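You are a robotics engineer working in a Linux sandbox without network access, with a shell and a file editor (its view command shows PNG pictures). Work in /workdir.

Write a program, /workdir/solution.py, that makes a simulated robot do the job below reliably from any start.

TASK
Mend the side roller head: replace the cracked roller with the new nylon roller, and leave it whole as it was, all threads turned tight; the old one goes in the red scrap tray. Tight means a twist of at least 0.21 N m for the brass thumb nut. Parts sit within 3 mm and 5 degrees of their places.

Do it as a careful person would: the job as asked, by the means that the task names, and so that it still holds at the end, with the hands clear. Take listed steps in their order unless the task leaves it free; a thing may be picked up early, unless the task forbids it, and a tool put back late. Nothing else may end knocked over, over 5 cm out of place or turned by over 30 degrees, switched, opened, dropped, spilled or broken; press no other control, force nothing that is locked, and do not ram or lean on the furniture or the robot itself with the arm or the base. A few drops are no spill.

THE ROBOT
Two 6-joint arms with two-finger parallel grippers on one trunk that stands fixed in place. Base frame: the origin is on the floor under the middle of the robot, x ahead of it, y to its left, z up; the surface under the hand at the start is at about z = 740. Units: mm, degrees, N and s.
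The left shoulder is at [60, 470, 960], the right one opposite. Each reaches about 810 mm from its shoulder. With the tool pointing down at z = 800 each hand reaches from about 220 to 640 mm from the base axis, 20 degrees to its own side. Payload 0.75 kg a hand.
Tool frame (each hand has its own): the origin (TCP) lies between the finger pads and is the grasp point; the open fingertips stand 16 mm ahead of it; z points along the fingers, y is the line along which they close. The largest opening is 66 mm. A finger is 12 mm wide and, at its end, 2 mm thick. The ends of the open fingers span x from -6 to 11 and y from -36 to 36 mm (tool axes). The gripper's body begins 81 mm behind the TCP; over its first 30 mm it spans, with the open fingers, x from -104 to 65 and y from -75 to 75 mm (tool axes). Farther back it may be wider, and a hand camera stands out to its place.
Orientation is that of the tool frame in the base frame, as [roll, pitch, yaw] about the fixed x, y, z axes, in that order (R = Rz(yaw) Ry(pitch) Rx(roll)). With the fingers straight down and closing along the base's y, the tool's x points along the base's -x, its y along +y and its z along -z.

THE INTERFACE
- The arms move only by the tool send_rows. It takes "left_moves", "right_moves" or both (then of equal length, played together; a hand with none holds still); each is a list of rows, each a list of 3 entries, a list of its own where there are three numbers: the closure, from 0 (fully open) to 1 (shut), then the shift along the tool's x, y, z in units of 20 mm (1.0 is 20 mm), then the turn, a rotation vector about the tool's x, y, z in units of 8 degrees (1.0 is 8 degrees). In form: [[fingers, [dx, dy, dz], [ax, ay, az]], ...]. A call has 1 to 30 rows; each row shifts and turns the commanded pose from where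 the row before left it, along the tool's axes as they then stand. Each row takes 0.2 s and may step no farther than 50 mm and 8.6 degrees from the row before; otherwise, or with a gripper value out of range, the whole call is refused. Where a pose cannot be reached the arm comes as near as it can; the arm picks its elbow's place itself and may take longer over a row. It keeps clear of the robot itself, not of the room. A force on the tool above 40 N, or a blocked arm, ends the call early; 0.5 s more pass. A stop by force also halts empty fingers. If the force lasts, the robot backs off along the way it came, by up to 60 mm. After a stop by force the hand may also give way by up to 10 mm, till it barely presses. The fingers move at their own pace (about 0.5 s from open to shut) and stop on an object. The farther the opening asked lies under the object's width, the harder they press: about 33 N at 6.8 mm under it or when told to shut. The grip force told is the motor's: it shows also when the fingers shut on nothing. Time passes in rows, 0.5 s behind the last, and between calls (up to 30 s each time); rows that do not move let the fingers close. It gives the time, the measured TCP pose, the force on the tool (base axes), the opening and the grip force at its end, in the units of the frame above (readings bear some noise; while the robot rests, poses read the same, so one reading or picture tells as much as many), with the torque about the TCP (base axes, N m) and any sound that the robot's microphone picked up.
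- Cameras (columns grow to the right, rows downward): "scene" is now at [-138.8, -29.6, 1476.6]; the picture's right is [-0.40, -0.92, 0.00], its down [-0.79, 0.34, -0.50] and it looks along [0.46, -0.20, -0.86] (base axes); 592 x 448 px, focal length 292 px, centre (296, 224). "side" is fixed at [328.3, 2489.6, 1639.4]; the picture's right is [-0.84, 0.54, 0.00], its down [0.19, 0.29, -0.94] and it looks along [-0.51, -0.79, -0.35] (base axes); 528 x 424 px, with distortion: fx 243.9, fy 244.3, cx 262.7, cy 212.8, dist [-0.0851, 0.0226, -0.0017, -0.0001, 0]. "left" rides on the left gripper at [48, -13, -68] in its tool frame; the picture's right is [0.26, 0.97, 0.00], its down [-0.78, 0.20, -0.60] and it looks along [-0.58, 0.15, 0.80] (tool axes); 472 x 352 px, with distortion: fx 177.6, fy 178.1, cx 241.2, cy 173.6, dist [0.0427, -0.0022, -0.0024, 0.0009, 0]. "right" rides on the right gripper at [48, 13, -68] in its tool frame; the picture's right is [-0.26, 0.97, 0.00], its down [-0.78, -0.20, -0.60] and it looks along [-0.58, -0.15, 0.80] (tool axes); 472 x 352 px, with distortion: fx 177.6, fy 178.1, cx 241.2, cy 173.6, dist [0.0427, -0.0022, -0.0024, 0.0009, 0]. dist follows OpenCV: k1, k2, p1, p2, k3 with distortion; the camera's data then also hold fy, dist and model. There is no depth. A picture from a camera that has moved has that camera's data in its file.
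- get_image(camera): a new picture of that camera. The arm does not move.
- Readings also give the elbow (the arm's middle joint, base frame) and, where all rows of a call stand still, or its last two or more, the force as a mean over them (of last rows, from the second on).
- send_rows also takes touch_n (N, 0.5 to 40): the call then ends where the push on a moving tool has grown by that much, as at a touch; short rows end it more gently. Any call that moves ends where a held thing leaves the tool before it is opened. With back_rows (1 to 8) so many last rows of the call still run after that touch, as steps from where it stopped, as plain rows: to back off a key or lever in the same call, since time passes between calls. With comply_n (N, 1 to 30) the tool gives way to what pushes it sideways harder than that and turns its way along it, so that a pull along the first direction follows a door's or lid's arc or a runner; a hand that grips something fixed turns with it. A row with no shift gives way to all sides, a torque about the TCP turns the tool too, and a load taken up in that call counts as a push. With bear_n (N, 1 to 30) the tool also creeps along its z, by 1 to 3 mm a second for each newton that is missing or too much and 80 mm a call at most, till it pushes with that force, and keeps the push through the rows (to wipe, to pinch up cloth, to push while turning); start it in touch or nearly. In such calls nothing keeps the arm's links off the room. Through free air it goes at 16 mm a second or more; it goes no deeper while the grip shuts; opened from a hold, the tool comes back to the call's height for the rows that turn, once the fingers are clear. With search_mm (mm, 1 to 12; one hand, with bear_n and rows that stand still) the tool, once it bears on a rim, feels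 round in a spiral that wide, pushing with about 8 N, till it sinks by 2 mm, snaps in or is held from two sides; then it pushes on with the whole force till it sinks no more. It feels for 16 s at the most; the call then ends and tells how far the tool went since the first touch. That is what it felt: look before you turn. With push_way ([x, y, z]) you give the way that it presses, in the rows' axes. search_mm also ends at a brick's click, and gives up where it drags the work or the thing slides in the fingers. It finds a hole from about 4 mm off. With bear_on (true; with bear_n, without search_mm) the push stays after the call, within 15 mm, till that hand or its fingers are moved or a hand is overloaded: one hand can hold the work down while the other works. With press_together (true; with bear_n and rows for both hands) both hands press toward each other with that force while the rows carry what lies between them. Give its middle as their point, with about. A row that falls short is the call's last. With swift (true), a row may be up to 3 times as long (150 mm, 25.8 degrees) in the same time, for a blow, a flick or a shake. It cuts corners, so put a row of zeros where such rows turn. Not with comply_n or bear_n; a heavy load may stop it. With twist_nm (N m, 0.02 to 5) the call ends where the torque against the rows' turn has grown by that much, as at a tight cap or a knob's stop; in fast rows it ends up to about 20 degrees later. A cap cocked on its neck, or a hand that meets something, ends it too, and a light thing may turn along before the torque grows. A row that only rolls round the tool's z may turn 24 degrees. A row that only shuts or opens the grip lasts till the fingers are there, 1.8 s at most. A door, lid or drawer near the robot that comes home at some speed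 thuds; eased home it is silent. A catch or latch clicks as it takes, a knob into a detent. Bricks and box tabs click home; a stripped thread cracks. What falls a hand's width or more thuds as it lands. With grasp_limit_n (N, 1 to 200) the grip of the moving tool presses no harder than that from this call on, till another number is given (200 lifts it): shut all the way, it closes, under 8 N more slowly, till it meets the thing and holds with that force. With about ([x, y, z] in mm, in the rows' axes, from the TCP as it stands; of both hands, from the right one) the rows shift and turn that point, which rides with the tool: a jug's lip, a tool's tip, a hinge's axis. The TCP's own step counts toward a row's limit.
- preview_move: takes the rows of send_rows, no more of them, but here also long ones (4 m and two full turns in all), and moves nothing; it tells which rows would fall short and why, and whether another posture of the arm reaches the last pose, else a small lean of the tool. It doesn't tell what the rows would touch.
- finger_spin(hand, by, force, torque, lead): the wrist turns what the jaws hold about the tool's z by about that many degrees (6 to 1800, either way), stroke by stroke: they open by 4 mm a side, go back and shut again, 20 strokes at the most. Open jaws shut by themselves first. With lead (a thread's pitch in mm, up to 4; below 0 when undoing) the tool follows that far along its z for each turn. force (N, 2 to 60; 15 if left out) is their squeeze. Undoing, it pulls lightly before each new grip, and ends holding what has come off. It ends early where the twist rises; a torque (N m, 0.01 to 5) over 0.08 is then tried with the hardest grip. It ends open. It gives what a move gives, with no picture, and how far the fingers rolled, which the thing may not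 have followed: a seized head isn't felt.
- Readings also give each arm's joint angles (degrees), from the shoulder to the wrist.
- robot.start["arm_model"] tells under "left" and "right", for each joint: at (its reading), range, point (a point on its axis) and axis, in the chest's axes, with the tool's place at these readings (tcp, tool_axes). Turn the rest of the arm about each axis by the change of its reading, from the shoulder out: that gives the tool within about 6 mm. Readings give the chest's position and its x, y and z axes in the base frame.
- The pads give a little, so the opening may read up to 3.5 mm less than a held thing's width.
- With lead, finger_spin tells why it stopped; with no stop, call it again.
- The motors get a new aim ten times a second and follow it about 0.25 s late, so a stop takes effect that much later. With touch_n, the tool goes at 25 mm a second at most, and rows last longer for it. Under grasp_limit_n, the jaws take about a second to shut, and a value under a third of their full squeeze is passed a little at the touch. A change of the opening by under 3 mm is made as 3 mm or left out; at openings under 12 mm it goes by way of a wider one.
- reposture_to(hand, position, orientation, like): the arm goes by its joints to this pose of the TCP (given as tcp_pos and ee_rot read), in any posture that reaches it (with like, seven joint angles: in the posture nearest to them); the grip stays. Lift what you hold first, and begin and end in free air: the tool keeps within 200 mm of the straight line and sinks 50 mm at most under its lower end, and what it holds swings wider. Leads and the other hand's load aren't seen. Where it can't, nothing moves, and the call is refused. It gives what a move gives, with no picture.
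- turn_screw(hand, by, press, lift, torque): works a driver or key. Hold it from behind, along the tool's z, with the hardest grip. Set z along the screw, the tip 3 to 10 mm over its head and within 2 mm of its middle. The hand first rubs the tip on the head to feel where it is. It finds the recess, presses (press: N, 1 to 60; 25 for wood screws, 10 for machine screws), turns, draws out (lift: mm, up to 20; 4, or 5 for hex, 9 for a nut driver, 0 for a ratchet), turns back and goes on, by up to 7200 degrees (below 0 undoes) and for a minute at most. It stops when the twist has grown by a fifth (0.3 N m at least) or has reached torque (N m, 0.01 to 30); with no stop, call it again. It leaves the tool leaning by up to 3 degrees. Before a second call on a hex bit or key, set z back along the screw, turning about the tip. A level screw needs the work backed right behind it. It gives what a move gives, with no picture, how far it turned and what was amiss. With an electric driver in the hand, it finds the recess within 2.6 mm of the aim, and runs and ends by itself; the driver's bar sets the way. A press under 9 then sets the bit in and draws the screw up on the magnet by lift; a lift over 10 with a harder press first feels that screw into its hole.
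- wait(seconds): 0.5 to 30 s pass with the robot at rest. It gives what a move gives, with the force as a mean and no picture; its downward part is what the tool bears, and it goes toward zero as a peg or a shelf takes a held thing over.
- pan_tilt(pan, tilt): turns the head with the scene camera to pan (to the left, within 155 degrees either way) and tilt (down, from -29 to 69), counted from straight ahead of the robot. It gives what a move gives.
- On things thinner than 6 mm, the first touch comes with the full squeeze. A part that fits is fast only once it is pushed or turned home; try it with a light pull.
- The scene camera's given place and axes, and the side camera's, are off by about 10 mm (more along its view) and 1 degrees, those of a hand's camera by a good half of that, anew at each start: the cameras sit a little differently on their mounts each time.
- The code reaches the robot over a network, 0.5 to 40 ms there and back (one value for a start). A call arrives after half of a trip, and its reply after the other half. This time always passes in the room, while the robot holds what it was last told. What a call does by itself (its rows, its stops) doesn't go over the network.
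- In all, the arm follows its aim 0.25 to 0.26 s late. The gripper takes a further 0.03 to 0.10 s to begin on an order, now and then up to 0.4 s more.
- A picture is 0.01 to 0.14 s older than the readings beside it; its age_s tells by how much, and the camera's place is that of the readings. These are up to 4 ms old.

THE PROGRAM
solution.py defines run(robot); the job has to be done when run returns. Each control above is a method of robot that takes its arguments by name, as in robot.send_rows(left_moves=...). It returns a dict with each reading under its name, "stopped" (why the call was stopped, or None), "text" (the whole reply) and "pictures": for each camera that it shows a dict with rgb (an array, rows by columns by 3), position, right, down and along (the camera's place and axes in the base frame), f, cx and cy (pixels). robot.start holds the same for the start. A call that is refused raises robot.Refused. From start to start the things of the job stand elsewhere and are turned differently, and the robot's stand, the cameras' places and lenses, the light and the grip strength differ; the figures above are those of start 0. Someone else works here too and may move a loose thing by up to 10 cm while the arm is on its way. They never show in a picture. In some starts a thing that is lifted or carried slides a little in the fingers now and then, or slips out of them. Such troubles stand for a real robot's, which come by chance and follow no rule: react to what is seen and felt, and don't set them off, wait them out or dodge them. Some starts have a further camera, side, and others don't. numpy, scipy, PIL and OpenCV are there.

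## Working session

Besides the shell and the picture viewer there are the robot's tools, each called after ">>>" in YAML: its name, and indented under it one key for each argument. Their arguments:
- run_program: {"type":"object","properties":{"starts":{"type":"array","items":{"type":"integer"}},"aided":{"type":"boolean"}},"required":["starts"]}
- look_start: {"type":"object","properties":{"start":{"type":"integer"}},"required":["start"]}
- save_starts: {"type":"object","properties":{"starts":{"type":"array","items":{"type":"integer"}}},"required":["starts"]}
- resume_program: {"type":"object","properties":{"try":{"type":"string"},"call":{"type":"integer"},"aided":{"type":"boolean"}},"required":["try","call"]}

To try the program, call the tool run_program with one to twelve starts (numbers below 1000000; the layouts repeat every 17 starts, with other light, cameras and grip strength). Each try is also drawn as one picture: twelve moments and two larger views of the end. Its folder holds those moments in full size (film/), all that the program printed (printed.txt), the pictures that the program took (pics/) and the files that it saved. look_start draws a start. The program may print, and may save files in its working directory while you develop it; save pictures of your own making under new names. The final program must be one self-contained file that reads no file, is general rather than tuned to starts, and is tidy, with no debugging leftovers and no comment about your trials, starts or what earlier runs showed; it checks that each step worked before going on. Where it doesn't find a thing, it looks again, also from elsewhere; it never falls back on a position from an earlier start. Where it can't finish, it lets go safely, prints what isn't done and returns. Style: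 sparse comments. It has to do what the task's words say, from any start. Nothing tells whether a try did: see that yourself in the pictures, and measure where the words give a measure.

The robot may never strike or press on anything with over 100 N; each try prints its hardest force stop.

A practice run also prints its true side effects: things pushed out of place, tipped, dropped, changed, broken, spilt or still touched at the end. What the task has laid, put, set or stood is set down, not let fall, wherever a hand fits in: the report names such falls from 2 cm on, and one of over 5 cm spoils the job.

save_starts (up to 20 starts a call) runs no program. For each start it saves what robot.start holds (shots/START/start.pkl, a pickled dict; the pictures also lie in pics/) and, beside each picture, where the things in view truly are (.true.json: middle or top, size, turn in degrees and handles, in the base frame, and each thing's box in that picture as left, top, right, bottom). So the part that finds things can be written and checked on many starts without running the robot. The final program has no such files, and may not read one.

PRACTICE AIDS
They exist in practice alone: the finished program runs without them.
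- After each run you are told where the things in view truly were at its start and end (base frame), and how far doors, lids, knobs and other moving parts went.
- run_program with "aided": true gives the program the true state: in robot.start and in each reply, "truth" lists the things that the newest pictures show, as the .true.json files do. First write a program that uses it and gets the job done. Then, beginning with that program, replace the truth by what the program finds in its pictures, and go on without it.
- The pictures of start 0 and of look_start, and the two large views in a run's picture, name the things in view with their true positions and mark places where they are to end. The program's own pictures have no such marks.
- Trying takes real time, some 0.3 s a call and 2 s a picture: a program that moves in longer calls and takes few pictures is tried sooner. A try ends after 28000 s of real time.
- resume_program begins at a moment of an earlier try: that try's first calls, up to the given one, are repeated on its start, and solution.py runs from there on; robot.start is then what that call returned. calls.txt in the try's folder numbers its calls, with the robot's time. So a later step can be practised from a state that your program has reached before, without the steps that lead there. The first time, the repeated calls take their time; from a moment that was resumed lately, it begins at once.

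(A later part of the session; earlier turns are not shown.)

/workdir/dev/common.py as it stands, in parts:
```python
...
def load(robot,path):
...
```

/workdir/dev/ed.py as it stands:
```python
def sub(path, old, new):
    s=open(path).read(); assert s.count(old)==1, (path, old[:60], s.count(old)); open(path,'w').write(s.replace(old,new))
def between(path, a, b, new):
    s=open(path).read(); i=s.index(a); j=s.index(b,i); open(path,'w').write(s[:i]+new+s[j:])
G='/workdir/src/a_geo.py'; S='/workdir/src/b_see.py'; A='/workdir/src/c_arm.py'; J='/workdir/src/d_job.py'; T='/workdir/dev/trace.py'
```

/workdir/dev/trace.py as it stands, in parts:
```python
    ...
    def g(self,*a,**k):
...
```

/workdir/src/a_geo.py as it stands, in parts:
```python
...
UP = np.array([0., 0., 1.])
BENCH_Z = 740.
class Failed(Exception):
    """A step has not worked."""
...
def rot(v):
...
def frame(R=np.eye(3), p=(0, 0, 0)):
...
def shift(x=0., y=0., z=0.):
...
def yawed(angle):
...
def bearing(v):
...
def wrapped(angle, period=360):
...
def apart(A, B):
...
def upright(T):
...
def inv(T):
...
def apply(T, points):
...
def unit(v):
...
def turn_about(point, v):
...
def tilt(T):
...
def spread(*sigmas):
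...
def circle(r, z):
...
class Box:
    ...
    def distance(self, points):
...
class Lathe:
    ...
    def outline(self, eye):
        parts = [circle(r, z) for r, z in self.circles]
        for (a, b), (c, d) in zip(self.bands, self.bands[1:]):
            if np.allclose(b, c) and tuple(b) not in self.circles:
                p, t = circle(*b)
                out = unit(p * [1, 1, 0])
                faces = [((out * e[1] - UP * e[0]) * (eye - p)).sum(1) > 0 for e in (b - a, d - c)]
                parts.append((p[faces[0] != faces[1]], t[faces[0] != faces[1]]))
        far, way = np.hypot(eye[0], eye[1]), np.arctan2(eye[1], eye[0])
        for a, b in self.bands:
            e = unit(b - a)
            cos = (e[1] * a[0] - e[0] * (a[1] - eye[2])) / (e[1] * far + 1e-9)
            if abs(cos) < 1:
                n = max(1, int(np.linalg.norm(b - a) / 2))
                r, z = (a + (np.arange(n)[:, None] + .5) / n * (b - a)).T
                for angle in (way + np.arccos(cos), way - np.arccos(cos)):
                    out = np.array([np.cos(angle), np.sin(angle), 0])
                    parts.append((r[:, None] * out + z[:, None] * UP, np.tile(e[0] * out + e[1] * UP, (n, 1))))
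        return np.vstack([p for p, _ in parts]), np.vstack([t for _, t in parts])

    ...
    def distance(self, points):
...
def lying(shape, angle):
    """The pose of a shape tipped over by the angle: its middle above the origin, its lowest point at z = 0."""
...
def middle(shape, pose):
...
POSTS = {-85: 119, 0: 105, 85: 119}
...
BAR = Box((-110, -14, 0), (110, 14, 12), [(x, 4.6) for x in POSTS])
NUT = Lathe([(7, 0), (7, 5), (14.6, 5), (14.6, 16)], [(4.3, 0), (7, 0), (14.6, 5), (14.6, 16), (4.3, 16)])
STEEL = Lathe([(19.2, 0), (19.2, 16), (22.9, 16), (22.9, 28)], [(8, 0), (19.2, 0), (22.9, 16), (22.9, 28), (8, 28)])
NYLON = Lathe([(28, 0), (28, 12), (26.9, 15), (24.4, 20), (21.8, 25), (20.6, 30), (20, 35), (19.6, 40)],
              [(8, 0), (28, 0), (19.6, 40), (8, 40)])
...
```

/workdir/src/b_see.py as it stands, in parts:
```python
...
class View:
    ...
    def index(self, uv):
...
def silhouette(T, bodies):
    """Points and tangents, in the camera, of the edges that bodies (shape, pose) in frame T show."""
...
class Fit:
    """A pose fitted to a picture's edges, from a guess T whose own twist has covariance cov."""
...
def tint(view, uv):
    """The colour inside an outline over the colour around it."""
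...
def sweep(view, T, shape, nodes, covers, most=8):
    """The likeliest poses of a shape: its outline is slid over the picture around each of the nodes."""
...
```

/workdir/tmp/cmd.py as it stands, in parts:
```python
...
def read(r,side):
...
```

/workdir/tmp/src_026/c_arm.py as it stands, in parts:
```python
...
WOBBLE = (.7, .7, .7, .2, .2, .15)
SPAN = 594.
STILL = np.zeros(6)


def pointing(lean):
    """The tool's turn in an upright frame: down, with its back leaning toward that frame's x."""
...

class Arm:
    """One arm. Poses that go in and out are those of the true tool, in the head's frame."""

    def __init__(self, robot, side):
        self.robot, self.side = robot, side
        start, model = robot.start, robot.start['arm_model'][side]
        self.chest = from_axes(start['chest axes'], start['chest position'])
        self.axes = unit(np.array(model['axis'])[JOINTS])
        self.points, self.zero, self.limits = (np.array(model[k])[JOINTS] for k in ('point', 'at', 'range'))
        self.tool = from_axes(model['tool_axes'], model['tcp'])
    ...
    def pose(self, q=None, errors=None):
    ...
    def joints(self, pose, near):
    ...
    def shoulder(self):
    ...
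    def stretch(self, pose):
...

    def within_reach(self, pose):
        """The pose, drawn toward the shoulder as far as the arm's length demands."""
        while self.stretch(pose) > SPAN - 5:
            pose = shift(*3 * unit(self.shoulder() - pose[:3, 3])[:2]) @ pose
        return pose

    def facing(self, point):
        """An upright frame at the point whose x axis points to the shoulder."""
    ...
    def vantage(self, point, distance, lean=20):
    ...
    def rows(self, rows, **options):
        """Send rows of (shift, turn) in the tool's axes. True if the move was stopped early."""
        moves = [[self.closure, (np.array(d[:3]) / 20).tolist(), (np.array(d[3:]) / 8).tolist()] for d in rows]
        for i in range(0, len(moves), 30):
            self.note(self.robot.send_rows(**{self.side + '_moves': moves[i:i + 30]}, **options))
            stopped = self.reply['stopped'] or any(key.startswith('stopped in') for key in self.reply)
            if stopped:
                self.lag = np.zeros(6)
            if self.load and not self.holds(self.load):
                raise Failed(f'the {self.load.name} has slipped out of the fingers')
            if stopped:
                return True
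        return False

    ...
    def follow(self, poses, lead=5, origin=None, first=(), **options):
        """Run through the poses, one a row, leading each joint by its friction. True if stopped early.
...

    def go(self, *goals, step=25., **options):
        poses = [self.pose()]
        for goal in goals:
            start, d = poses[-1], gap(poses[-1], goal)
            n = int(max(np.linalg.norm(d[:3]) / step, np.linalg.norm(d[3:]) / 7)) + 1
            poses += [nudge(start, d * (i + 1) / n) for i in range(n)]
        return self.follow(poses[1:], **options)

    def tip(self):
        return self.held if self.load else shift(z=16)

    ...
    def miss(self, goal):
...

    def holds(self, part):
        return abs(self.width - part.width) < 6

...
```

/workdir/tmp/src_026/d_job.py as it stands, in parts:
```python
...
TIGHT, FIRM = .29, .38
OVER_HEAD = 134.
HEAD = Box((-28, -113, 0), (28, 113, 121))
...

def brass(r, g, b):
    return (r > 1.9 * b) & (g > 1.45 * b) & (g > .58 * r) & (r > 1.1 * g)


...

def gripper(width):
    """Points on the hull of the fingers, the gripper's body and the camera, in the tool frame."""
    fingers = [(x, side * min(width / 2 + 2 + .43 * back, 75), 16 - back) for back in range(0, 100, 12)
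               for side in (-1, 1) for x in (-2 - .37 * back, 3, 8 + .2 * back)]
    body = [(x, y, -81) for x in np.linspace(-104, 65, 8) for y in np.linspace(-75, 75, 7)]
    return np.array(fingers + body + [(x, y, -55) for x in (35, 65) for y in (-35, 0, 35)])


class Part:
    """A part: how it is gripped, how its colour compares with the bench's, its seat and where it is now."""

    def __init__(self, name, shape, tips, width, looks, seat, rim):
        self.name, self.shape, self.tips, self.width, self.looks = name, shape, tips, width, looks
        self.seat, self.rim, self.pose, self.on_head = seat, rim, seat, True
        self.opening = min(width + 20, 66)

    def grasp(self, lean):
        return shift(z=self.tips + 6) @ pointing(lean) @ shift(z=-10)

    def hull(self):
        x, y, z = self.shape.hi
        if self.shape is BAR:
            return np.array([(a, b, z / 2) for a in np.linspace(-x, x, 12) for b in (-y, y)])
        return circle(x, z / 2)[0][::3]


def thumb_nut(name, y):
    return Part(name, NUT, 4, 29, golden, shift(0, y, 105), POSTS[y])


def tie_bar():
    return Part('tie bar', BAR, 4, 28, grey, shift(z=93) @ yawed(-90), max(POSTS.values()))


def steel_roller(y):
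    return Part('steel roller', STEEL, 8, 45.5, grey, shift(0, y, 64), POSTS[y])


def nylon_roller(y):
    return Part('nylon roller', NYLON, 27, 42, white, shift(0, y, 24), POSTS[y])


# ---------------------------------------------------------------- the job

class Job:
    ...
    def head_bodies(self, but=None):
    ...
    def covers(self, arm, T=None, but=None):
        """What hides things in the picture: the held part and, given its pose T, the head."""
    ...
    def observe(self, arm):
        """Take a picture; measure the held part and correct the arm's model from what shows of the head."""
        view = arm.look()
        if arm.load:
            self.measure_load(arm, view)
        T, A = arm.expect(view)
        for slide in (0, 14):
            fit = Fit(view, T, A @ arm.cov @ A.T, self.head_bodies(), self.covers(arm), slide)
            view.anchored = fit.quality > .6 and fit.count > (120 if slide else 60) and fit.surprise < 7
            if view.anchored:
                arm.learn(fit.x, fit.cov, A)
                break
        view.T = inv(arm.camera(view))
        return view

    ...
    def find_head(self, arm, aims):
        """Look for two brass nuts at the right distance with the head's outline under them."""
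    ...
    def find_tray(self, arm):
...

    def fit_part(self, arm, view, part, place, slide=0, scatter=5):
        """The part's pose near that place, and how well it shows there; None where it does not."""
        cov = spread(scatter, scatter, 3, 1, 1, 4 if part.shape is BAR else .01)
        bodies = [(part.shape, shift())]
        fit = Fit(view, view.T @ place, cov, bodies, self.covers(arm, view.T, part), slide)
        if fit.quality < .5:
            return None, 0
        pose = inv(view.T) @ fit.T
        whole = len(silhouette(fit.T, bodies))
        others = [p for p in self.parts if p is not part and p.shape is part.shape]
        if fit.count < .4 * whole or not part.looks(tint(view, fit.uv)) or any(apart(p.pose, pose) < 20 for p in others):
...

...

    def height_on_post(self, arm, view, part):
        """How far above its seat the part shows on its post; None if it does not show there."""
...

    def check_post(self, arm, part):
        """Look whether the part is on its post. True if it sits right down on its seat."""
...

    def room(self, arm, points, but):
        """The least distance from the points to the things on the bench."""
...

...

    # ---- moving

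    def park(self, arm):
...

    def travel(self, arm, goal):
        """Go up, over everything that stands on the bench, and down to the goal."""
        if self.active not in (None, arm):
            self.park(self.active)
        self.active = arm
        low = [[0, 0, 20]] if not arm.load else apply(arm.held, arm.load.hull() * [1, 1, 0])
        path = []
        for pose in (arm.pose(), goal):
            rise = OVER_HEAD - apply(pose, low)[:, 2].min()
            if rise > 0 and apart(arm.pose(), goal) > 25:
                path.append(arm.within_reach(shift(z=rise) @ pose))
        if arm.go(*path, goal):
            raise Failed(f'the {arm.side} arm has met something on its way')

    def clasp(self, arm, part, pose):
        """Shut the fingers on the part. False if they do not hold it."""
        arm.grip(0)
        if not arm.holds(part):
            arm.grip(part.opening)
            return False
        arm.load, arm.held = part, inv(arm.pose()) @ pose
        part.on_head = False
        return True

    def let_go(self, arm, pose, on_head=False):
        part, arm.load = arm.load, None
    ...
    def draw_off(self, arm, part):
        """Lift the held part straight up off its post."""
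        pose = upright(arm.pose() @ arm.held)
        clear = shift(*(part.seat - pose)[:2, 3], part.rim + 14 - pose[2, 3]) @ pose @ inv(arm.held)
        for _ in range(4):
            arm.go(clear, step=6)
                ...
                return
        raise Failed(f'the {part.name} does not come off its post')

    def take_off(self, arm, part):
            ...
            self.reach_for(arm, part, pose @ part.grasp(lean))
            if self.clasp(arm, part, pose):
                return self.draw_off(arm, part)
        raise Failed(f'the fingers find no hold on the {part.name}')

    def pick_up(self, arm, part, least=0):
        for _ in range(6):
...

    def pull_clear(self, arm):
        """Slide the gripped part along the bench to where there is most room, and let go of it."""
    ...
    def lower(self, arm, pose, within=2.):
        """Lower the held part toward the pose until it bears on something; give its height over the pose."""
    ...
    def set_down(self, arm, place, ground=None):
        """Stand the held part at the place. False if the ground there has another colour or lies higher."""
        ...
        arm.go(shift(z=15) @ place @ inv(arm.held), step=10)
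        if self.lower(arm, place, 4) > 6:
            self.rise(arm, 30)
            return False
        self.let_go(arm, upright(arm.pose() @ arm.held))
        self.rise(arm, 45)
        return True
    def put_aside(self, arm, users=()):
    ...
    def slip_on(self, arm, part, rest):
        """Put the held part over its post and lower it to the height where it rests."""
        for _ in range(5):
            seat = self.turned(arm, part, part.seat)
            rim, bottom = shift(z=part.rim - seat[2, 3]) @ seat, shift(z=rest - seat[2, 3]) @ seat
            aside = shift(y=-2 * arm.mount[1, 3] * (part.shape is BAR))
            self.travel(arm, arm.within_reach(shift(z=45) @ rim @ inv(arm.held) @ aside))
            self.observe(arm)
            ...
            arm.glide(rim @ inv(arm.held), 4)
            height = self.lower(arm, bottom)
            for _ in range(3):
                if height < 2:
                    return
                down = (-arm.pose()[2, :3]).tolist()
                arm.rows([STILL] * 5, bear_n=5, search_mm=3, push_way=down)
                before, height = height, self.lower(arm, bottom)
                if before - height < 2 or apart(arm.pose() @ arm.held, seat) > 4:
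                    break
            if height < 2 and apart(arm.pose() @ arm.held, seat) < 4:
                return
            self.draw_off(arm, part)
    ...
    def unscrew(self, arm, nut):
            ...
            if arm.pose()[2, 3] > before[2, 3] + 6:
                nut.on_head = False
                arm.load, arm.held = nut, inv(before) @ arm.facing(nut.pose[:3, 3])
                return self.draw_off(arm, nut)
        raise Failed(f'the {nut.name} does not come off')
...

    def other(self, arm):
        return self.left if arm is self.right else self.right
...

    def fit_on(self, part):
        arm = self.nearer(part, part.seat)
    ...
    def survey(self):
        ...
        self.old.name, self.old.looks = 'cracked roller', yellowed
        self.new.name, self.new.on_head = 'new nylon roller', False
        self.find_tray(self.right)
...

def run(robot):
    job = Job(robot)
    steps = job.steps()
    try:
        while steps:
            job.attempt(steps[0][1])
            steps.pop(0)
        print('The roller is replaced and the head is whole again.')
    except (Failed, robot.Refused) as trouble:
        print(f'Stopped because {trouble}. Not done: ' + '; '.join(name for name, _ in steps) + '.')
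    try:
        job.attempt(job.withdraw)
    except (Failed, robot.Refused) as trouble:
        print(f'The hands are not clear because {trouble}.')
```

View /workdir/tmp/sheet.png

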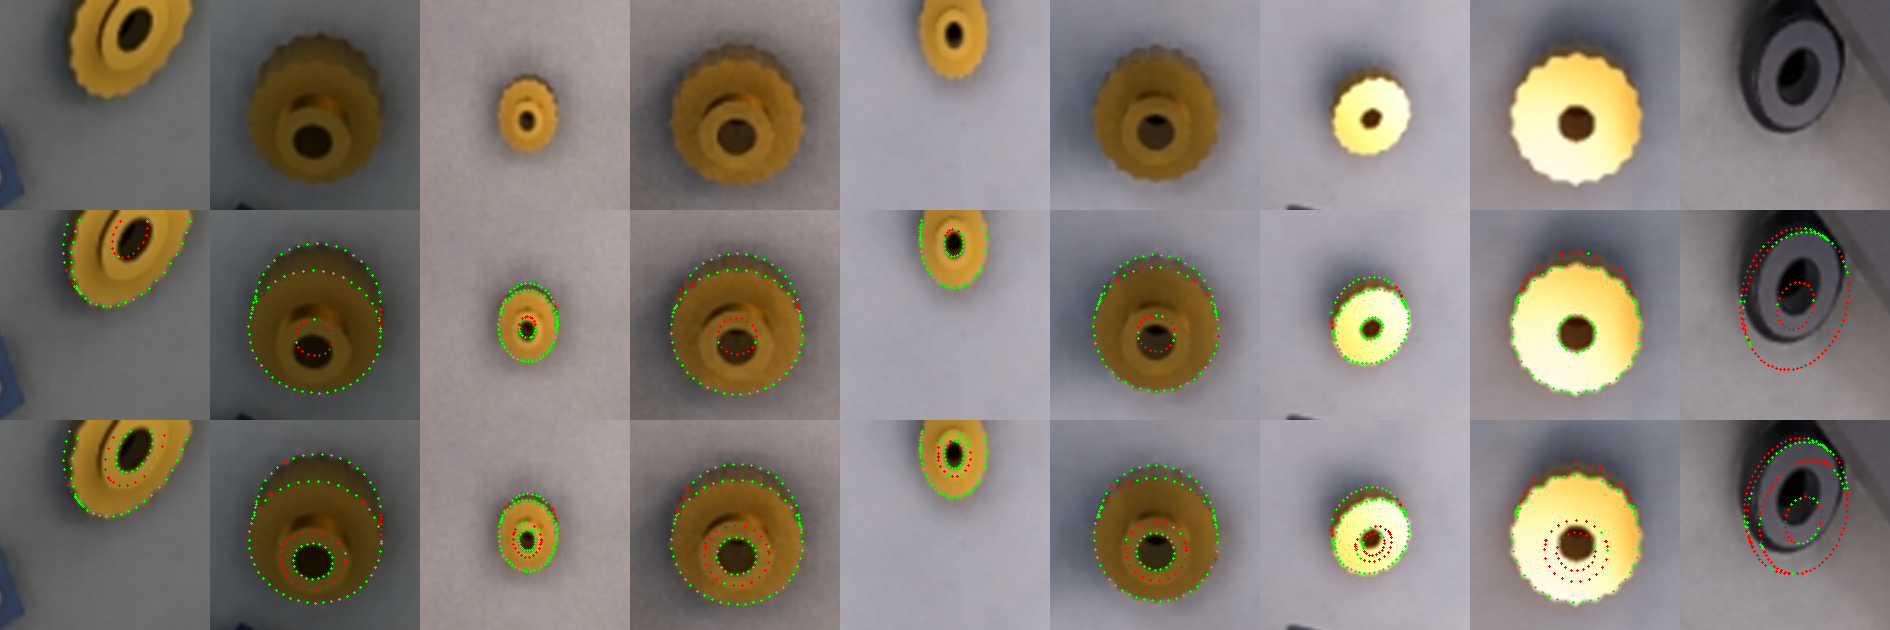

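```bash
cd /workdir; python - <<'E'
exec(open('/workdir/dev/ed.py').read())
sub(G,"[(4.3, 0), (7, 0), (14.6, 5), (14.6, 16), (4.3, 16)])","[(4.3, 0), (14.6, 5), (14.6, 16), (4.3, 16)])")
sub(G,'''        for (a, b), (c, d) in zip(self.bands, self.bands[1:]):
            if np.allclose(b, c) and tuple(b) not in self.circles:
''','''        for (a, b), (c, d) in zip([(np.zeros(2), self.profile[0])] + self.bands, self.bands):
            if np.allclose(b, c) and tuple(b) not in self.circles and self.rimmed:
''')
E
git -C /workdir status 2>/dev/null | head -1; sed -n 150,175p src/a_geo.py
```

```text
        return np.linalg.norm(points - np.clip(points, self.lo, self.hi), axis=1)


class Lathe:
    """A turned shape: its profile of (r, z) from the foot up, and the circles that show as edges."""

    def __init__(self, profile, circles):
        self.profile, self.circles = np.array(profile, float), circles
        r, height = self.profile.max(0)
        self.lo, self.hi = np.array([-r, -r, 0]), np.array([r, r, height])
        self.bands = [(a, b) for a, b in zip(self.profile, self.profile[1:]) if b[1] > a[1]]

    def outline(self, eye):
        parts = [circle(r, z) for r, z in self.circles]
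        for (a, b), (c, d) in zip([(np.zeros(2), self.profile[0])] + self.bands, self.bands):
            if np.allclose(b, c) and tuple(b) not in self.circles and self.rimmed:
                p, t = circle(*b)
                out = unit(p * [1, 1, 0])
                faces = [((out * e[1] - UP * e[0]) * (eye - p)).sum(1) > 0 for e in (b - a, d - c)]
                parts.append((p[faces[0] != faces[1]], t[faces[0] != faces[1]]))
        far, way = np.hypot(eye[0], eye[1]), np.arctan2(eye[1], eye[0])
        for a, b in self.bands:
            e = unit(b - a)
            cos = (e[1] * a[0] - e[0] * (a[1] - eye[2])) / (e[1] * far + 1e-9)
            if abs(cos) < 1:
                n = max(1, int(np.linalg.norm(b - a) / 2))
```

```bash
cd /workdir; python - <<'E'
exec(open('/workdir/dev/ed.py').read())
sub(G," and self.rimmed:",":")

# ---- arm
sub(A,'''    def within_reach(self, pose):''','''    def suits(self, pose):
        """Whether the arm takes the pose with its elbow and wrist well bent."""
        if not 265 < self.stretch(pose) <= SPAN:
            return False
        try:
            q = self.joints(pose, self.zero * [1, 1, 1, 0, 1, 0])
        except Failed:
            return False
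        return abs(q[3]) < 95 and 25 < q[4] < 118 and abs(q[5]) < 160

    def within_reach(self, pose):''')
sub(A,'''            stopped = self.reply['stopped'] or any(key.startswith('stopped in') for key in self.reply)
            if stopped:
                self.lag = np.zeros(6)
            if self.load and not self.holds(self.load):
                raise Failed(f'the {self.load.name} has slipped out of the fingers')
''','''            stopped = ''.join(str(why or '') for key, why in self.reply.items() if key.startswith('stopped'))
            if stopped:
                self.lag = np.zeros(6)
            if 'left the tool' in stopped or self.load and not self.holds(self.load):
                raise Failed(f'a part has slipped out of the {self.side} hand')
''')
between(A,"    def go(self","    def tip(self)",'''    def split(self, pose):
        """Position, lean and roll of a pose. The roll counts from where the wrist is in the middle of its range."""
        lean = unit(np.cross(pose[:3, 2], UP)) * tilt(pose @ pointing(0))
        ahead = bearing(self.shoulder() - pose[:3, 3])
        return np.r_[pose[:3, 3], lean[:2], ahead + wrapped(bearing(rot(-lean) @ pose[:3, 0]) - ahead)]

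    def between(self, start, goal, step):
        """Poses in even steps from the start to the goal, both included."""
        a, b = self.split(start), self.split(goal)
        b[5] = a[5] + wrapped(b[5] - a[5], 720)
        n = int(max(np.linalg.norm((b - a)[:3]) / step, np.linalg.norm((b - a)[3:]) / 7)) + 1
        return [frame(rot([*c[3:5], 0]), c[:3]) @ yawed(c[5]) @ pointing(0) for c in np.linspace(a, b, n + 1)]

    def go(self, *goals, step=25., **options):
        """Move through the goals; the hand leans a little for one that lies just too far. True if stopped early."""
        poses = [self.pose()]
        for goal in goals:
            while SPAN + 8 < self.stretch(goal) < SPAN + 35:
                goal = turn_about(apply(goal, [0, 0, 10]), self.facing(goal[:3, 3])[:3, 1] / 2) @ goal
            poses += self.between(poses[-1], goal, step)[1:]
        return self.follow(poses[1:], **options)

''')
sub(A,"        return abs(self.width - part.width) < 6","        return part.width - 6 < self.width < 2 * part.shape.hi[1] + 5")
E
python - <<'E'
exec(open('/workdir/tmp/lib2.py').read())
for s in range(17):
    import json
    th={}
    for f in glob.glob(f'/workdir/shots/{s}/pics/*.true.json'):
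        for t in json.load(open(f))['things']: th.setdefault(t['name'],t)
    h=np.array(th['tie bar']['centre']); l=th.get('roller leaflet')
    print(s,h[:2],None if l is None else ((np.array(l['centre'])-h)[:2],l['yaw'],l['size']), [n for n in th if 'roller' not in n and 'nut' not in n and 'bar' not in n and 'scrap' not in n][:3])
E
```

```text
0 [450. -20.] (array([324., -85.]), -80.0, [420.0, 193.0, 265.0]) []
1 [450. -70.] None ['hose spigot']
2 [ 500. -120.] None []
3 [450. -70.] None ['hose spigot', 'drain plug']
4 [450. -20.] None []
5 [ 450. -170.] None ['hose spigot', 'drain plug']
6 [450. -70.] None ['hose spigot', 'drain plug', 'vent cap']
7 [500. -70.] None []
8 [450. -20.] None ['hose spigot', 'drain plug']
9 [450. -20.] (array([213.,  43.]), -86.0, [420.0, 193.0, 265.0]) []
10 [450. -70.] None ['hose spigot', 'drain plug', 'vent cap']
11 [450. -20.] None ['hose spigot']
12 [450. -70.] (array([260.,  33.]), -71.0, [420.0, 193.0, 265.0]) ['hose spigot', 'vent cap']
13 [450. -70.] None []
14 [450. -70.] (array([ 274., -136.]), -105.0, [420.0, 193.0, 265.0]) ['hose spigot']
15 [450. -70.] None ['hose spigot']
16 [500. -70.] (array([219.,  75.]), -92.0, [420.0, 193.0, 265.0]) ['hose spigot', 'drain plug']
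```

```bash
cd /workdir; python - <<'E'
exec(open('/workdir/dev/ed.py').read())
sub(A,'''        """The pose, drawn toward the shoulder as far as the arm's length demands."""
        while self.stretch(pose) > SPAN - 5:
            pose = shift(*3 * unit(self.shoulder() - pose[:3, 3])[:2]) @ pose
        return pose
''','''        """The pose, shifted toward the shoulder or away from it as far as the arm's length demands."""
        step = 3 * unit((self.shoulder() - pose[:3, 3])[:2])
        for _ in range(150):
            stretch = self.stretch(pose)
            if 255 < stretch < SPAN - 5:
                break
            pose = shift(*step * np.sign(stretch - 400)) @ pose
        return pose
''')
sub(A,'''class Arm:
''','''def lean_in(held):
    """The tool's lean in the frame of a part that has this pose in the tool."""
    return np.degrees(np.arctan2(-held[0, 2], -held[2, 2]))


class Arm:
''')
sub(A,'''    def holds(self, part):''','''    def take_on(self, part, held):
        """Count the part as the load. The jaws have centred it and set it square."""
        self.load, self.held = part, shift(held[0, 3], 0, held[2, 3]) @ inv(pointing(lean_in(held)))
        part.on_head = False

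    def holds(self, part):''')
sub(A,"SPAN = 594.\n","SPAN = 594.\nPLAY = spread(*np.ones(6), *np.zeros(12))\n")

between(J,"OVER_HEAD = 134.","def brass(",'''OVER_HEAD, OVER_BENCH = 134., 50.
LEANS = range(-39, 46, 6)
HEAD = Box((-28, -113, 0), (28, 113, 121))
FOOT = Box((-42, -150, 0), (42, 150, 16))
LEAFLET = Box((160, -400, 60), (400, 400, 265))
PLATFORM = Box((-300, -700, 0), (190, 700, 92))
TRAY_WALLS = [Box((x, -70, 0), (x + 3, 70, 30)) for x in (-60, 57)] + [Box((-60, y, 0), (60, y + 3, 30)) for y in (-70, 67)]
AIMS = [(-170, -350), (-170, -150), (-160, 50), (-160, 230), (-100, 400), (20, -420), (40, -200), (50, 0), (50, 200)]


''')
between(J,"def gripper(","# ---------------------------------------------------------------- the job",'''def gripper(width):
    """Points on the hull of the fingers, the gripper's body and the camera, in the tool frame."""
    fingers = [(x, side * min(width / 2 + 2 + .43 * back, 75), 16 - back) for back in range(0, 100, 12)
               for side in (-1, 1) for x in (-2 - .37 * back, 3, 8 + .2 * back)]
    body = np.mgrid[-104:66:13, -75:76:15, -111:-80:30].reshape(3, -1).T
    camera = np.mgrid[35:66:15, -36:37:12, -55:-54].reshape(3, -1).T
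    return np.vstack([fingers, body, camera])


class Part:
    """A part with its seat, the top of its post and its present pose.

    Standing, it is gripped with the fingertips `tips` above its foot, where it is `width` wide. Fallen over, it
    is gripped at the height `belt`; on its side it tilts by `side`. `looks` tests its colour against the bench's."""

    def __init__(self, name, shape, seat, rim, looks, tips, width, belt, side):
        self.name, self.shape, self.seat, self.rim, self.looks = name, shape, seat, rim, looks
        self.tips, self.width, self.belt, self.side = tips, width, belt, side
        self.pose, self.on_head = seat, True
        self.opening = min(2 * shape.hi[1] + 20, 66)

    def grasp(self, lean):
        return shift(z=self.tips + 6) @ pointing(lean) @ shift(z=-10)

    def hull(self):
        x, y, z = self.shape.hi
        if self.shape is BAR:
            return np.array([(a, b, c) for a in np.linspace(-x, x, 12) for b in (-y, y) for c in (0, z)])
        return np.vstack([circle(x, height)[0][::3] for height in (0, z)])

    def ways_to_lie(self):
        if self.shape is BAR:
            return [yawed(yaw) for yaw in range(-180, 0, 10)]
        return [shift(), lying(self.shape, 180)] + [yawed(yaw) @ lying(self.shape, self.side) for yaw in range(0, 360, 30)]

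    def settled(self, pose):
        """The pose split into an upright frame on the ground and the nearest attitude in which the part rests."""
        angle = min((0, self.side, 180), key=lambda angle: abs(angle - tilt(pose)))
        attitude = lying(self.shape, angle)
        centre = middle(self.shape, pose) - middle(self.shape, attitude)
        return shift(*centre) @ yawed(bearing(pose[:, 2 if angle == self.side else 0])), attitude

    def axis(self, pose):
        """The level direction across which the jaws have to close; None if any will do."""
        if self.shape is BAR or 30 < tilt(pose) < 150:
            return bearing(pose[:, 0 if self.shape is BAR else 2])

    def least_tilt(self, held):
        """The tilt nearest to upright at which the part can be set down from this grip and will not fall back."""
        angle = np.clip(lean_in(held), LEANS[0], LEANS[-1]) - lean_in(held)
        return angle if abs(angle) < 28 else np.sign(angle) * (max(abs(angle), self.side) if abs(angle) < 108 else 180)


def thumb_nut(name, y):
    return Part(name, NUT, shift(0, y, 105), POSTS[y], golden, tips=4, width=29, belt=10.5, side=90)


def tie_bar():
    return Part('tie bar', BAR, shift(z=93) @ yawed(-90), max(POSTS.values()), grey, tips=4, width=28, belt=10, side=28)


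def steel_roller(y):
    return Part('steel roller', STEEL, shift(0, y, 64), POSTS[y], grey, tips=8, width=45.5, belt=22, side=77)


def nylon_roller(y):
    return Part('nylon roller', NYLON, shift(0, y, 24), POSTS[y], white, tips=27, width=42, belt=7, side=107)


''')
sub(J,'''        for slide in (0, 14):
            fit = Fit(view, T, A @ arm.cov @ A.T, self.head_bodies(), self.covers(arm), slide)
            view.anchored = fit.quality > .6 and fit.count > (120 if slide else 60) and fit.surprise < 7
            if view.anchored:
''','''        for slide, cov in ((0, arm.cov), (14, arm.cov + PLAY)):
            fit = Fit(view, T, A @ cov @ A.T, self.head_bodies(), self.covers(arm), slide)
            view.anchored = fit.quality > .6 and fit.count > (120 if slide else 60) and fit.surprise < 7
            if view.anchored:
                arm.cov = cov
''')
between(J,"    def fit_part(","    def height_on_post(",'''    def fit_part(self, arm, view, part, guess, slide=0):
        """How well the loose part shows near the guess, and its pose there."""
        ground, attitude = part.settled(guess)
        cov = spread(5, 5, 5, 2, 6 if part.shape is BAR else 2, .01 if part.axis(attitude) is None else 8)
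        bodies = [(part.shape, attitude)]
        fit = Fit(view, view.T @ ground, cov, bodies, self.covers(arm, view.T, part), slide)
        if fit.quality < .4 or fit.count < .4 * len(silhouette(fit.T, bodies)) or not part.looks(tint(view, fit.uv)):
            return 0, guess
        ground = inv(view.T) @ fit.T
        pose = (ground if tilt(ground) > 4 else upright(ground)) @ attitude
        known = [middle(p.shape, p.pose) for p in self.parts if p is not part and p.shape is part.shape]
        if ground[2, 3] < -12 or any(np.linalg.norm(middle(part.shape, pose) - point) < 18 for point in known):
            return 0, guess
        return fit.quality, pose

    def fit_any_way(self, arm, view, part, guess, slide=0):
        """As fit_part, but a roller or nut may turn out to lie in another way than guessed."""
        quality, pose = self.fit_part(arm, view, part, guess, slide)
        if not quality or part.shape is BAR:
            return quality, pose
        fits = [self.fit_part(arm, view, part, part.settled(pose)[0] @ way, 8) for way in part.ways_to_lie()]
        best = max(fits, key=lambda fit: fit[0])
        return best if best[0] > quality + .05 else (quality, pose)

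    def spot(self, arm, part, guess):
        """Take a picture from close by. True if the part shows near the guess."""
        quality, pose = self.fit_any_way(arm, self.observe(arm), part, guess, 18)
        if quality >= .6:
            part.pose = pose
        return quality >= .6

    def sightings(self, arm, part):
        """Take a picture from afar. Gives the poses where the part seems to lie, on the bench or on the head."""
        view = self.observe(arm)
        places = [shift(x, y) for x in range(-300, 251, 50) for y in range(-600, 501, 50)]
        places += [shift(0, y, z) for y in range(-100, 101, 50) for z in (64, 105)]
        nodes = [place @ way for place in places if apart(place, inv(view.T)) < 380 for way in part.ways_to_lie()]
        if part.shape is BAR:
            nodes += [shift(x, y) @ yawed(yaw) @ lying(BAR, part.side) for x in range(-75, 76, 50)
                      for y in range(-175, 176, 50) for yaw in range(0, 360, 10)]
        fits = [self.fit_any_way(arm, view, part, guess)
                for guess in sweep(view, view.T, part.shape, nodes, self.covers(arm, view.T))]
        return [pose for quality, pose in sorted(fits, key=lambda fit: -fit[0]) if quality >= .6]

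    def locate(self, arm, part):
        """Look closely at the loose part's last place, then all around, and closely at whatever may be it."""
        last = part.pose[:2, 3]
        guesses, ruled_out = [part.pose], []
        aims = [last + 50 * unit(arm.shoulder()[:2] - last)] + sorted(AIMS, key=lambda aim: np.hypot(*aim - last))
        while guesses or aims:
            point = middle(part.shape, guesses[0]) if guesses else np.r_[aims.pop(0), 0]
            viewer = arm if arm.stretch(arm.facing(point) @ pointing(20)) < SPAN else self.nearer(part, shift(*point))
            if guesses:
                poses = (viewer.vantage(point, far, 12) for far in range(130 if part.shape is BAR else 85, 400, 15))
                self.travel(viewer, next(pose for pose in poses if self.room(viewer, apply(pose, gripper(66))) > 20))
                if self.spot(viewer, part, guesses.pop(0)):
                    return
            else:
                self.travel(viewer, viewer.vantage(point, 270, 3))
                guesses = [pose for pose in self.sightings(viewer, part)
                           if sum(apart(pose, other) < 20 for other in ruled_out) < 2][:3]
                ruled_out += guesses
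        raise Failed(f'the {part.name} is not to be seen')

''')
between(J,"    def room(","    # ---- moving",'''    def room(self, arm, points, but=None):
        """The least distance from the points to the things on and around the bench."""
        things = [(FOOT, shift()), (LEAFLET, shift()), (PLATFORM, inv(arm.head) @ shift(z=BENCH_Z))]
        things += [(Box((-8, -8, 0), (8, 8, top)), shift(0, y)) for y, top in POSTS.items()]
        things += [(p.shape, p.pose) for p in self.parts if p is not but] + [(wall, self.tray) for wall in TRAY_WALLS]
        return min(shape.distance(apply(inv(pose), points)).min() for shape, pose in things)

    def turned(self, arm, part, pose):
        """An upright pose of the part, turned toward the arm as far as the part's symmetry allows."""
        ahead = arm.facing(pose[:3, 3])
        return ahead @ yawed(wrapped(bearing(pose[:, 0]) - bearing(ahead[:, 0]), 180) if part.shape is BAR else 0)

    def lean_for(self, arm, part, pose, height):
        """The least lean with which the arm holds the part at that height over the pose."""
        above = shift(z=height - pose[2, 3]) @ pose
        return next((lean for lean in range(46) if arm.stretch(above @ part.grasp(lean)) <= SPAN), 90)

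    def nearer(self, part, pose):
        return min(self.arms, key=lambda arm: arm.stretch(self.turned(arm, part, pose) @ part.grasp(0)))

    def ease(self, arm, part, grasp):
        """The room that the open hand has at a grasp; none if the arm is ill placed for it."""
        room = self.room(arm, apply(grasp, gripper(part.opening)), part)
        return room if room and arm.suits(shift(z=20) @ grasp) else 0

    def grips(self, arm, part, pose, leans):
        """The ways to grip a loose part: the hand's yaw, its lean, and how far from the middle it takes hold."""
        axis, ahead = part.axis(pose), bearing(arm.shoulder() - pose[:3, 3])
        yaws = range(-125, 126, 25) if axis is None else [wrapped(axis - ahead), wrapped(axis - ahead + 180)]
        return [(yaw, lean, 0) for yaw in yaws for lean in leans]

    def grasp_for(self, arm, part, pose, grip):
        """The tool's pose for that grip, with the fingertips clear of the ground."""
        yaw, lean, along = grip
        point = apply(pose, [along, 0, part.tips + 6 if tilt(pose) < 30 else part.belt])
        yaw += bearing(arm.shoulder() - point)
        if part.axis(pose) is not None:
            yaw += wrapped(part.axis(pose) - yaw, 180)
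        grasp = shift(*point) @ yawed(yaw) @ pointing(lean) @ shift(z=-10)
        sunk = part.settled(pose)[0][2, 3] + 1 - apply(grasp, [(-2, 0, 16), (8, 0, 16)])[:, 2].min()
        return shift(z=max(sunk, 0)) @ grasp

    def tilt_after(self, arm, part, pose, grip):
        return abs(part.least_tilt(inv(self.grasp_for(arm, part, pose, grip)) @ pose))

    def plain_grip(self, arm, part, pose, least=0):
        """A grip with which this hand can go on to fit the part; None if it has to be moved or stood up first."""
        grips = sorted(self.grips(arm, part, pose, range(least, least + 17, 2)), key=lambda g: g[1] + abs(g[0]) / 5)
        return next((grip for margin in (12, 6) for grip in grips
                     if tilt(pose) < 6 and self.ease(arm, part, self.grasp_for(arm, part, pose, grip)) > margin), None)

    def any_grip(self, part):
        """The hand and grip that bring the loose part nearest to upright. The bar may be taken off its middle."""
        pose = part.pose
        choices = [(arm, grip) for arm in self.arms for grip in self.grips(arm, part, pose, LEANS)]
        choices.sort(key=lambda c: 2 * self.tilt_after(c[0], part, pose, c[1]) + abs(c[1][1]) + abs(c[1][0]) / 5)
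        for along in (0, 30, -30, 60, -60, 90, -90) if part.shape is BAR else (0,):
            for margin in (10, 5, 1):
                for arm, (yaw, lean, _) in choices:
                    if self.ease(arm, part, self.grasp_for(arm, part, pose, (yaw, lean, along))) > margin:
                        return arm, (yaw, lean, along)
        raise Failed(f'the {part.name} lies where no hand can take it')

    def serves(self, arm, part, place, users):
        """Whether the work can go on from that place: the users take the part there, or this hand tips it further."""
        ground, attitude = part.settled(place)
        pose = ground @ attitude
        if tilt(pose) < 1:
            return all(self.lean_for(user, part, self.turned(user, part, pose), 100) <= 5
                       and self.plain_grip(user, part, pose) for user in users)
        return any(self.tilt_after(arm, part, pose, grip) < tilt(pose) - 45
                   and self.ease(arm, part, self.grasp_for(arm, part, pose, grip)) > 16
                   for grip in self.grips(arm, part, pose, (LEANS[0], LEANS[-1])))

    def free_places(self, arm, part, users):
        """Poses on the bench for the held part, roomy ones first. The far right is kept for the bar."""
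        attitude = lying(part.shape, part.least_tilt(arm.held))
        yaws, right = ((0,), -300) if part.shape is BAR else (range(-100, 101, 25), -120)
        near = shift(-110, right if arm is self.right else 200)
        for first, around, margin in ((right, 45, 18), (-360, 22, 8)):
            grid = [(shift(x, y), yaw) for x in range(-215, -79, 15) for y in range(first, 301, 20) for yaw in yaws]
            for spot, yaw in sorted(grid, key=lambda entry: apart(entry[0], near) + abs(entry[1]) / 3):
                place = self.turned(arm, part, spot @ yawed(90)) @ yawed(yaw) @ attitude
                if (self.room(arm, apply(place, part.hull()), part) > around
                        and self.ease(arm, part, place @ inv(arm.held)) > margin and self.serves(arm, part, place, users)):
                    yield place

''')
between(J,"    def travel(","    def let_go(",'''    def travel(self, arm, goal):
        """Go up, across and down to the goal. A load is carried low where nothing tall is near."""
        if self.active not in (None, arm):
            self.park(self.active)
        self.active = arm
        hull = np.vstack([gripper(arm.width)] + ([apply(arm.held, arm.load.hull())] if arm.load else []))
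        path = []
        for pose in arm.between(arm.pose(), goal, 24):
            points = apply(pose, hull)
            tall = (HEAD.distance(points * [1, 1, 0]) < 40) | (apply(arm.head, points)[:, 0] < PLATFORM.hi[0] + 10)
            rise = (np.where(tall | (not arm.load), OVER_HEAD, OVER_BENCH) - points[:, 2]).max()
            path.append(arm.within_reach(shift(z=rise) @ pose) if rise > 0 else pose)
        if arm.go(*path, goal):
            raise Failed(f'the {arm.side} arm has met something on its way')

    def clasp(self, arm, part):
        """Shut the fingers on the part. False if they do not hold it."""
        arm.grip(0)
        if arm.holds(part):
            arm.take_on(part, inv(arm.pose()) @ part.pose)
        else:
            arm.grip(part.opening)
        return arm.load is part

''')
sub(J,'''        raise Failed(f'the {part.name} does not come off its post')''','''        self.let_go(arm, part.seat, True)
        raise Failed(f'the {part.name} does not come off its post')''')
sub(J,"            if self.clasp(arm, part, pose):\n                return self.draw_off","            if self.clasp(arm, part):\n                return self.draw_off")
between(J,"    def pick_up(","    def pull_clear(",'''    def pick_up(self, arm, part, grip):
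        """True if the loose part is still where it was seen and comes up in the fingers."""
        before = part.pose
        self.travel(arm, shift(z=40) @ self.grasp_for(arm, part, before, grip))
        arm.grip(part.opening)
        if not self.spot(arm, part, before) or apart(before, part.pose) > 12 or tilt(inv(before) @ part.pose) > 20:
            return False
        grasp = self.grasp_for(arm, part, part.pose, grip)
        arm.go(shift(z=20) @ grasp, step=8, lead=1)
        arm.go(grasp, step=5, lead=1, touch_n=12)
        if arm.miss(grasp)[2] < -5 or not self.clasp(arm, part):
            return False
        if grip[2]:
            self.pull_clear(arm)
            return False
        pose = arm.pose() @ arm.held
        arm.go(shift(z=30) @ (upright(pose) if part.shape is BAR else pose) @ inv(arm.held), step=10)
        self.observe(arm)
        return True

''')
sub(J,'''        pose = upright(arm.pose() @ arm.held)
        self.let_go(arm, shift(z=-pose[2, 3]) @ pose)
''','''        self.let_go(arm, arm.pose() @ arm.held)
''')
sub(J,"        if self.lower(arm, place, 4) > 6:","        if self.lower(arm, place, 4) > 9:")
sub(J,"        self.let_go(arm, upright(arm.pose() @ arm.held))\n        self.rise(arm, 45)","        self.let_go(arm, arm.pose() @ arm.held)\n        self.rise(arm, 45)")
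between(J,"            height = self.lower(arm, bottom)\n","            self.draw_off(arm, part)\n        raise",'''            height = self.lower(arm, bottom)
            for _ in range(3):
                if height < enough:
                    break
                arm.rows([STILL] * 5, bear_n=5, search_mm=3, push_way=(-arm.pose()[2, :3]).tolist())
                before, height = height, self.lower(arm, bottom)
                if before - height < 2 or apart(arm.pose() @ arm.held, seat) > 8:
                    break
            if height < enough and apart(arm.pose() @ arm.held, seat) < 8:
                return
''')
sub(J,'''rests."""
        for _ in range(5):
            seat = self.turned(arm, part, part.seat)
            rim, bottom = shift(z=part.rim - seat[2, 3]) @ seat, shift(z=rest - seat[2, 3]) @ seat
            aside = shift(y=-2 * arm.mount[1, 3] * (part.shape is BAR))
''','''rests."""
        seat, enough = self.turned(arm, part, part.seat), max(2, (part.rim - rest) / 10)
        rim, bottom = shift(z=part.rim - seat[2, 3]) @ seat, shift(z=rest - seat[2, 3]) @ seat
        aside = shift(y=-2 * arm.mount[1, 3] * (part.shape is BAR))
        for _ in range(4):
''')
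sub(J,'''                nut.on_head = False
                arm.load, arm.held = nut, inv(before) @ arm.facing(nut.pose[:3, 3])
''','''                arm.take_on(nut, inv(before) @ nut.pose)
''')
between(J,"    def other(","    def fit_on(",'''    def make_handy(self, arm, part, least=0):
        """Find a loose part, and move it or tip it until it stands where this hand can take it. Gives that grip."""
        for _ in range(8):
            self.locate(arm, part)
            grip = self.plain_grip(arm, part, part.pose, least)
            if grip:
                return grip
            helper, grip = self.any_grip(part)
            if self.pick_up(helper, part, grip):
                self.put_aside(helper, [arm])
        raise Failed(f'the {part.name} does not come to stand within reach')

    def take(self, arm, part, least=0):
        if part.on_head:
            return self.unscrew(arm, part) if part.shape is NUT else self.take_off(arm, part)
        if not any(self.pick_up(arm, part, self.make_handy(arm, part, least)) for _ in range(5)):
            raise Failed(f'the fingers find no hold on the {part.name}')

    def lay_ready(self, part):
        """Get the part off the head and onto a free place where the hand that is to fit it can take it."""
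        arm = self.nearer(part, part.seat)
        if not part.on_head:
            self.make_handy(arm, part)
            if self.room(arm, apply(part.pose, part.hull()), part) > 20 and not self.in_tray(part):
                return
        self.take(arm, part)
        self.put_aside(arm, [arm])

    def in_tray(self, part):
        return (abs(middle(part.shape, inv(self.tray) @ part.pose)) < (50, 60, 40)).all()

    def scrap(self, part):
        arm = self.nearer(part, part.seat)
        if not part.on_head:
            self.locate(arm, part)
            if self.in_tray(part):
                return
        self.find_tray(arm)
        self.take(arm, part)
        if not self.set_down(arm, arm.facing(self.tray[:3, 3] + 4 * UP), red):
            raise Failed('the scrap tray is not free below the hand')

''')
between(J,"        self.new.name, self.new.on_head","\n\ndef run(",'''        self.new.name, self.new.on_head, self.new.pose = 'new nylon roller', False, shift(-100, 200)
        self.find_tray(self.right)
        self.left.head = self.right.head
        self.find_head(self.left, [(0, 0), (0, -70), (-50, 40), (50, -20)])
        self.parts.append(self.new)

    def steps(self):
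        right_nut, left_nut = self.nuts
        return [('lay the new roller ready', self.lay_ready, self.new),
                ('take off the left thumb nut', self.lay_ready, left_nut),
                ('take off the right thumb nut', self.lay_ready, right_nut),
                ('take off the tie bar', self.lay_ready, self.bar),
                ('take off the steel roller', self.lay_ready, self.steel),
                ('put the cracked roller in the scrap tray', self.scrap, self.old),
                ('fit the new roller', self.fit_on, self.new),
                ('refit the steel roller', self.fit_on, self.steel),
                ('refit the tie bar', self.fit_on, self.bar),
                ('refit and tighten the right thumb nut', self.fit_on, right_nut),
                ('refit and tighten the left thumb nut', self.fit_on, left_nut)]

    # ---- troubles

    def free_hand(self):
        """Set down what the working hand still holds, or note where it lost it, and bring the hand clear."""
        arm = self.active
        if arm is None:
            return
        part, arm.load = arm.load, None
        arm.rows([STILL] * 3)
        if part and arm.holds(part):
            arm.load = part
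            return self.put_aside(arm)
        if part:
            below = upright(arm.pose() @ arm.held)
            part.pose = shift(z=-below[2, 3]) @ below
        arm.grip(arm.width + 10)
        self.rise(arm, max(OVER_HEAD + 10 - (arm.pose() @ arm.tip())[2, 3], 5))
        arm.grip(66)

    def attempt(self, step, *parts):
        """Do a step. After a failure, look whether its part is on its post and try again."""
        for tries in range(6):
            try:
                if tries:
                    self.free_hand()
                    for part in parts:
                        if apart(part.pose, part.seat) < 40:
                            self.check_post(self.nearer(part, part.seat), part)
                return step(*parts)
            except Failed as failure:
                trouble = failure
        raise trouble

    def withdraw(self):
        self.free_hand()
        if self.active:
            self.park(self.active)
''')
s=open(J).read(); i=s.index('def run(')
s=s[:i]+'''def run(robot):
    job, steps = Job(robot), None
    try:
        job.attempt(job.survey)
        steps = job.steps()
        while steps:
            job.attempt(*steps[0][1:])
            steps.pop(0)
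        print('The roller is replaced and the head is whole again.')
    except (Failed, robot.Refused) as trouble:
        left = '; '.join(step[0] for step in steps) if steps else 'the whole job'
        print(f'Stopped because {trouble}. Not done: {left}.')
    try:
        job.attempt(job.withdraw)
    except (Failed, robot.Refused) as trouble:
        print(f'The hands are not clear because {trouble}.')
'''
open(J,'w').write(s)
E
cat src/*.py > tmp/all.py; python -m pyflakes tmp/all.py; python -c "import ast;ast.parse(open('/workdir/tmp/all.py').read())"; grep -n "middle" src/d_job.py | head -30
```

```text
81:        centre = middle(self.shape, pose) - middle(self.shape, attitude)
181:                middle = eye + ((p + q) / 2 - eye) * 170 / np.linalg.norm(row)
182:                fit = Fit(view, T @ shift(*middle) @ yawed(bearing(row) - 90), spread(5, 5, 8, 3, 3, 3),
212:                middle, sides, angle = cv2.minAreaRect(view.on_plane(view.T, blob, 22)[:, :2].astype(np.float32))
214:                    self.tray = shift(*middle) @ yawed(angle + 90 * (sides[0] > sides[1]))
216:                if 50 < min(sides) and max(sides) < 200 and np.hypot(*middle) < 500:
217:                    aims.insert(0, np.array(middle) + 25 * unit(middle - arm.shoulder()[:2]))
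237:        known = [middle(p.shape, p.pose) for p in self.parts if p is not part and p.shape is part.shape]
238:        if ground[2, 3] < -12 or any(np.linalg.norm(middle(part.shape, pose) - point) < 18 for point in known):
277:            point = middle(part.shape, guesses[0]) if guesses else np.r_[aims.pop(0), 0]
339:        """The ways to grip a loose part: the hand's yaw, its lean, and how far from the middle it takes hold."""
365:        """The hand and grip that bring the loose part nearest to upright. The bar may be taken off its middle."""
568:        """The grip in the middle of a stroke, the stroke's axis and half its sweep.
689:        return (abs(middle(part.shape, inv(self.tray) @ part.pose)) < (50, 60, 40)).all()
python3.13: No module named pyflakes
```

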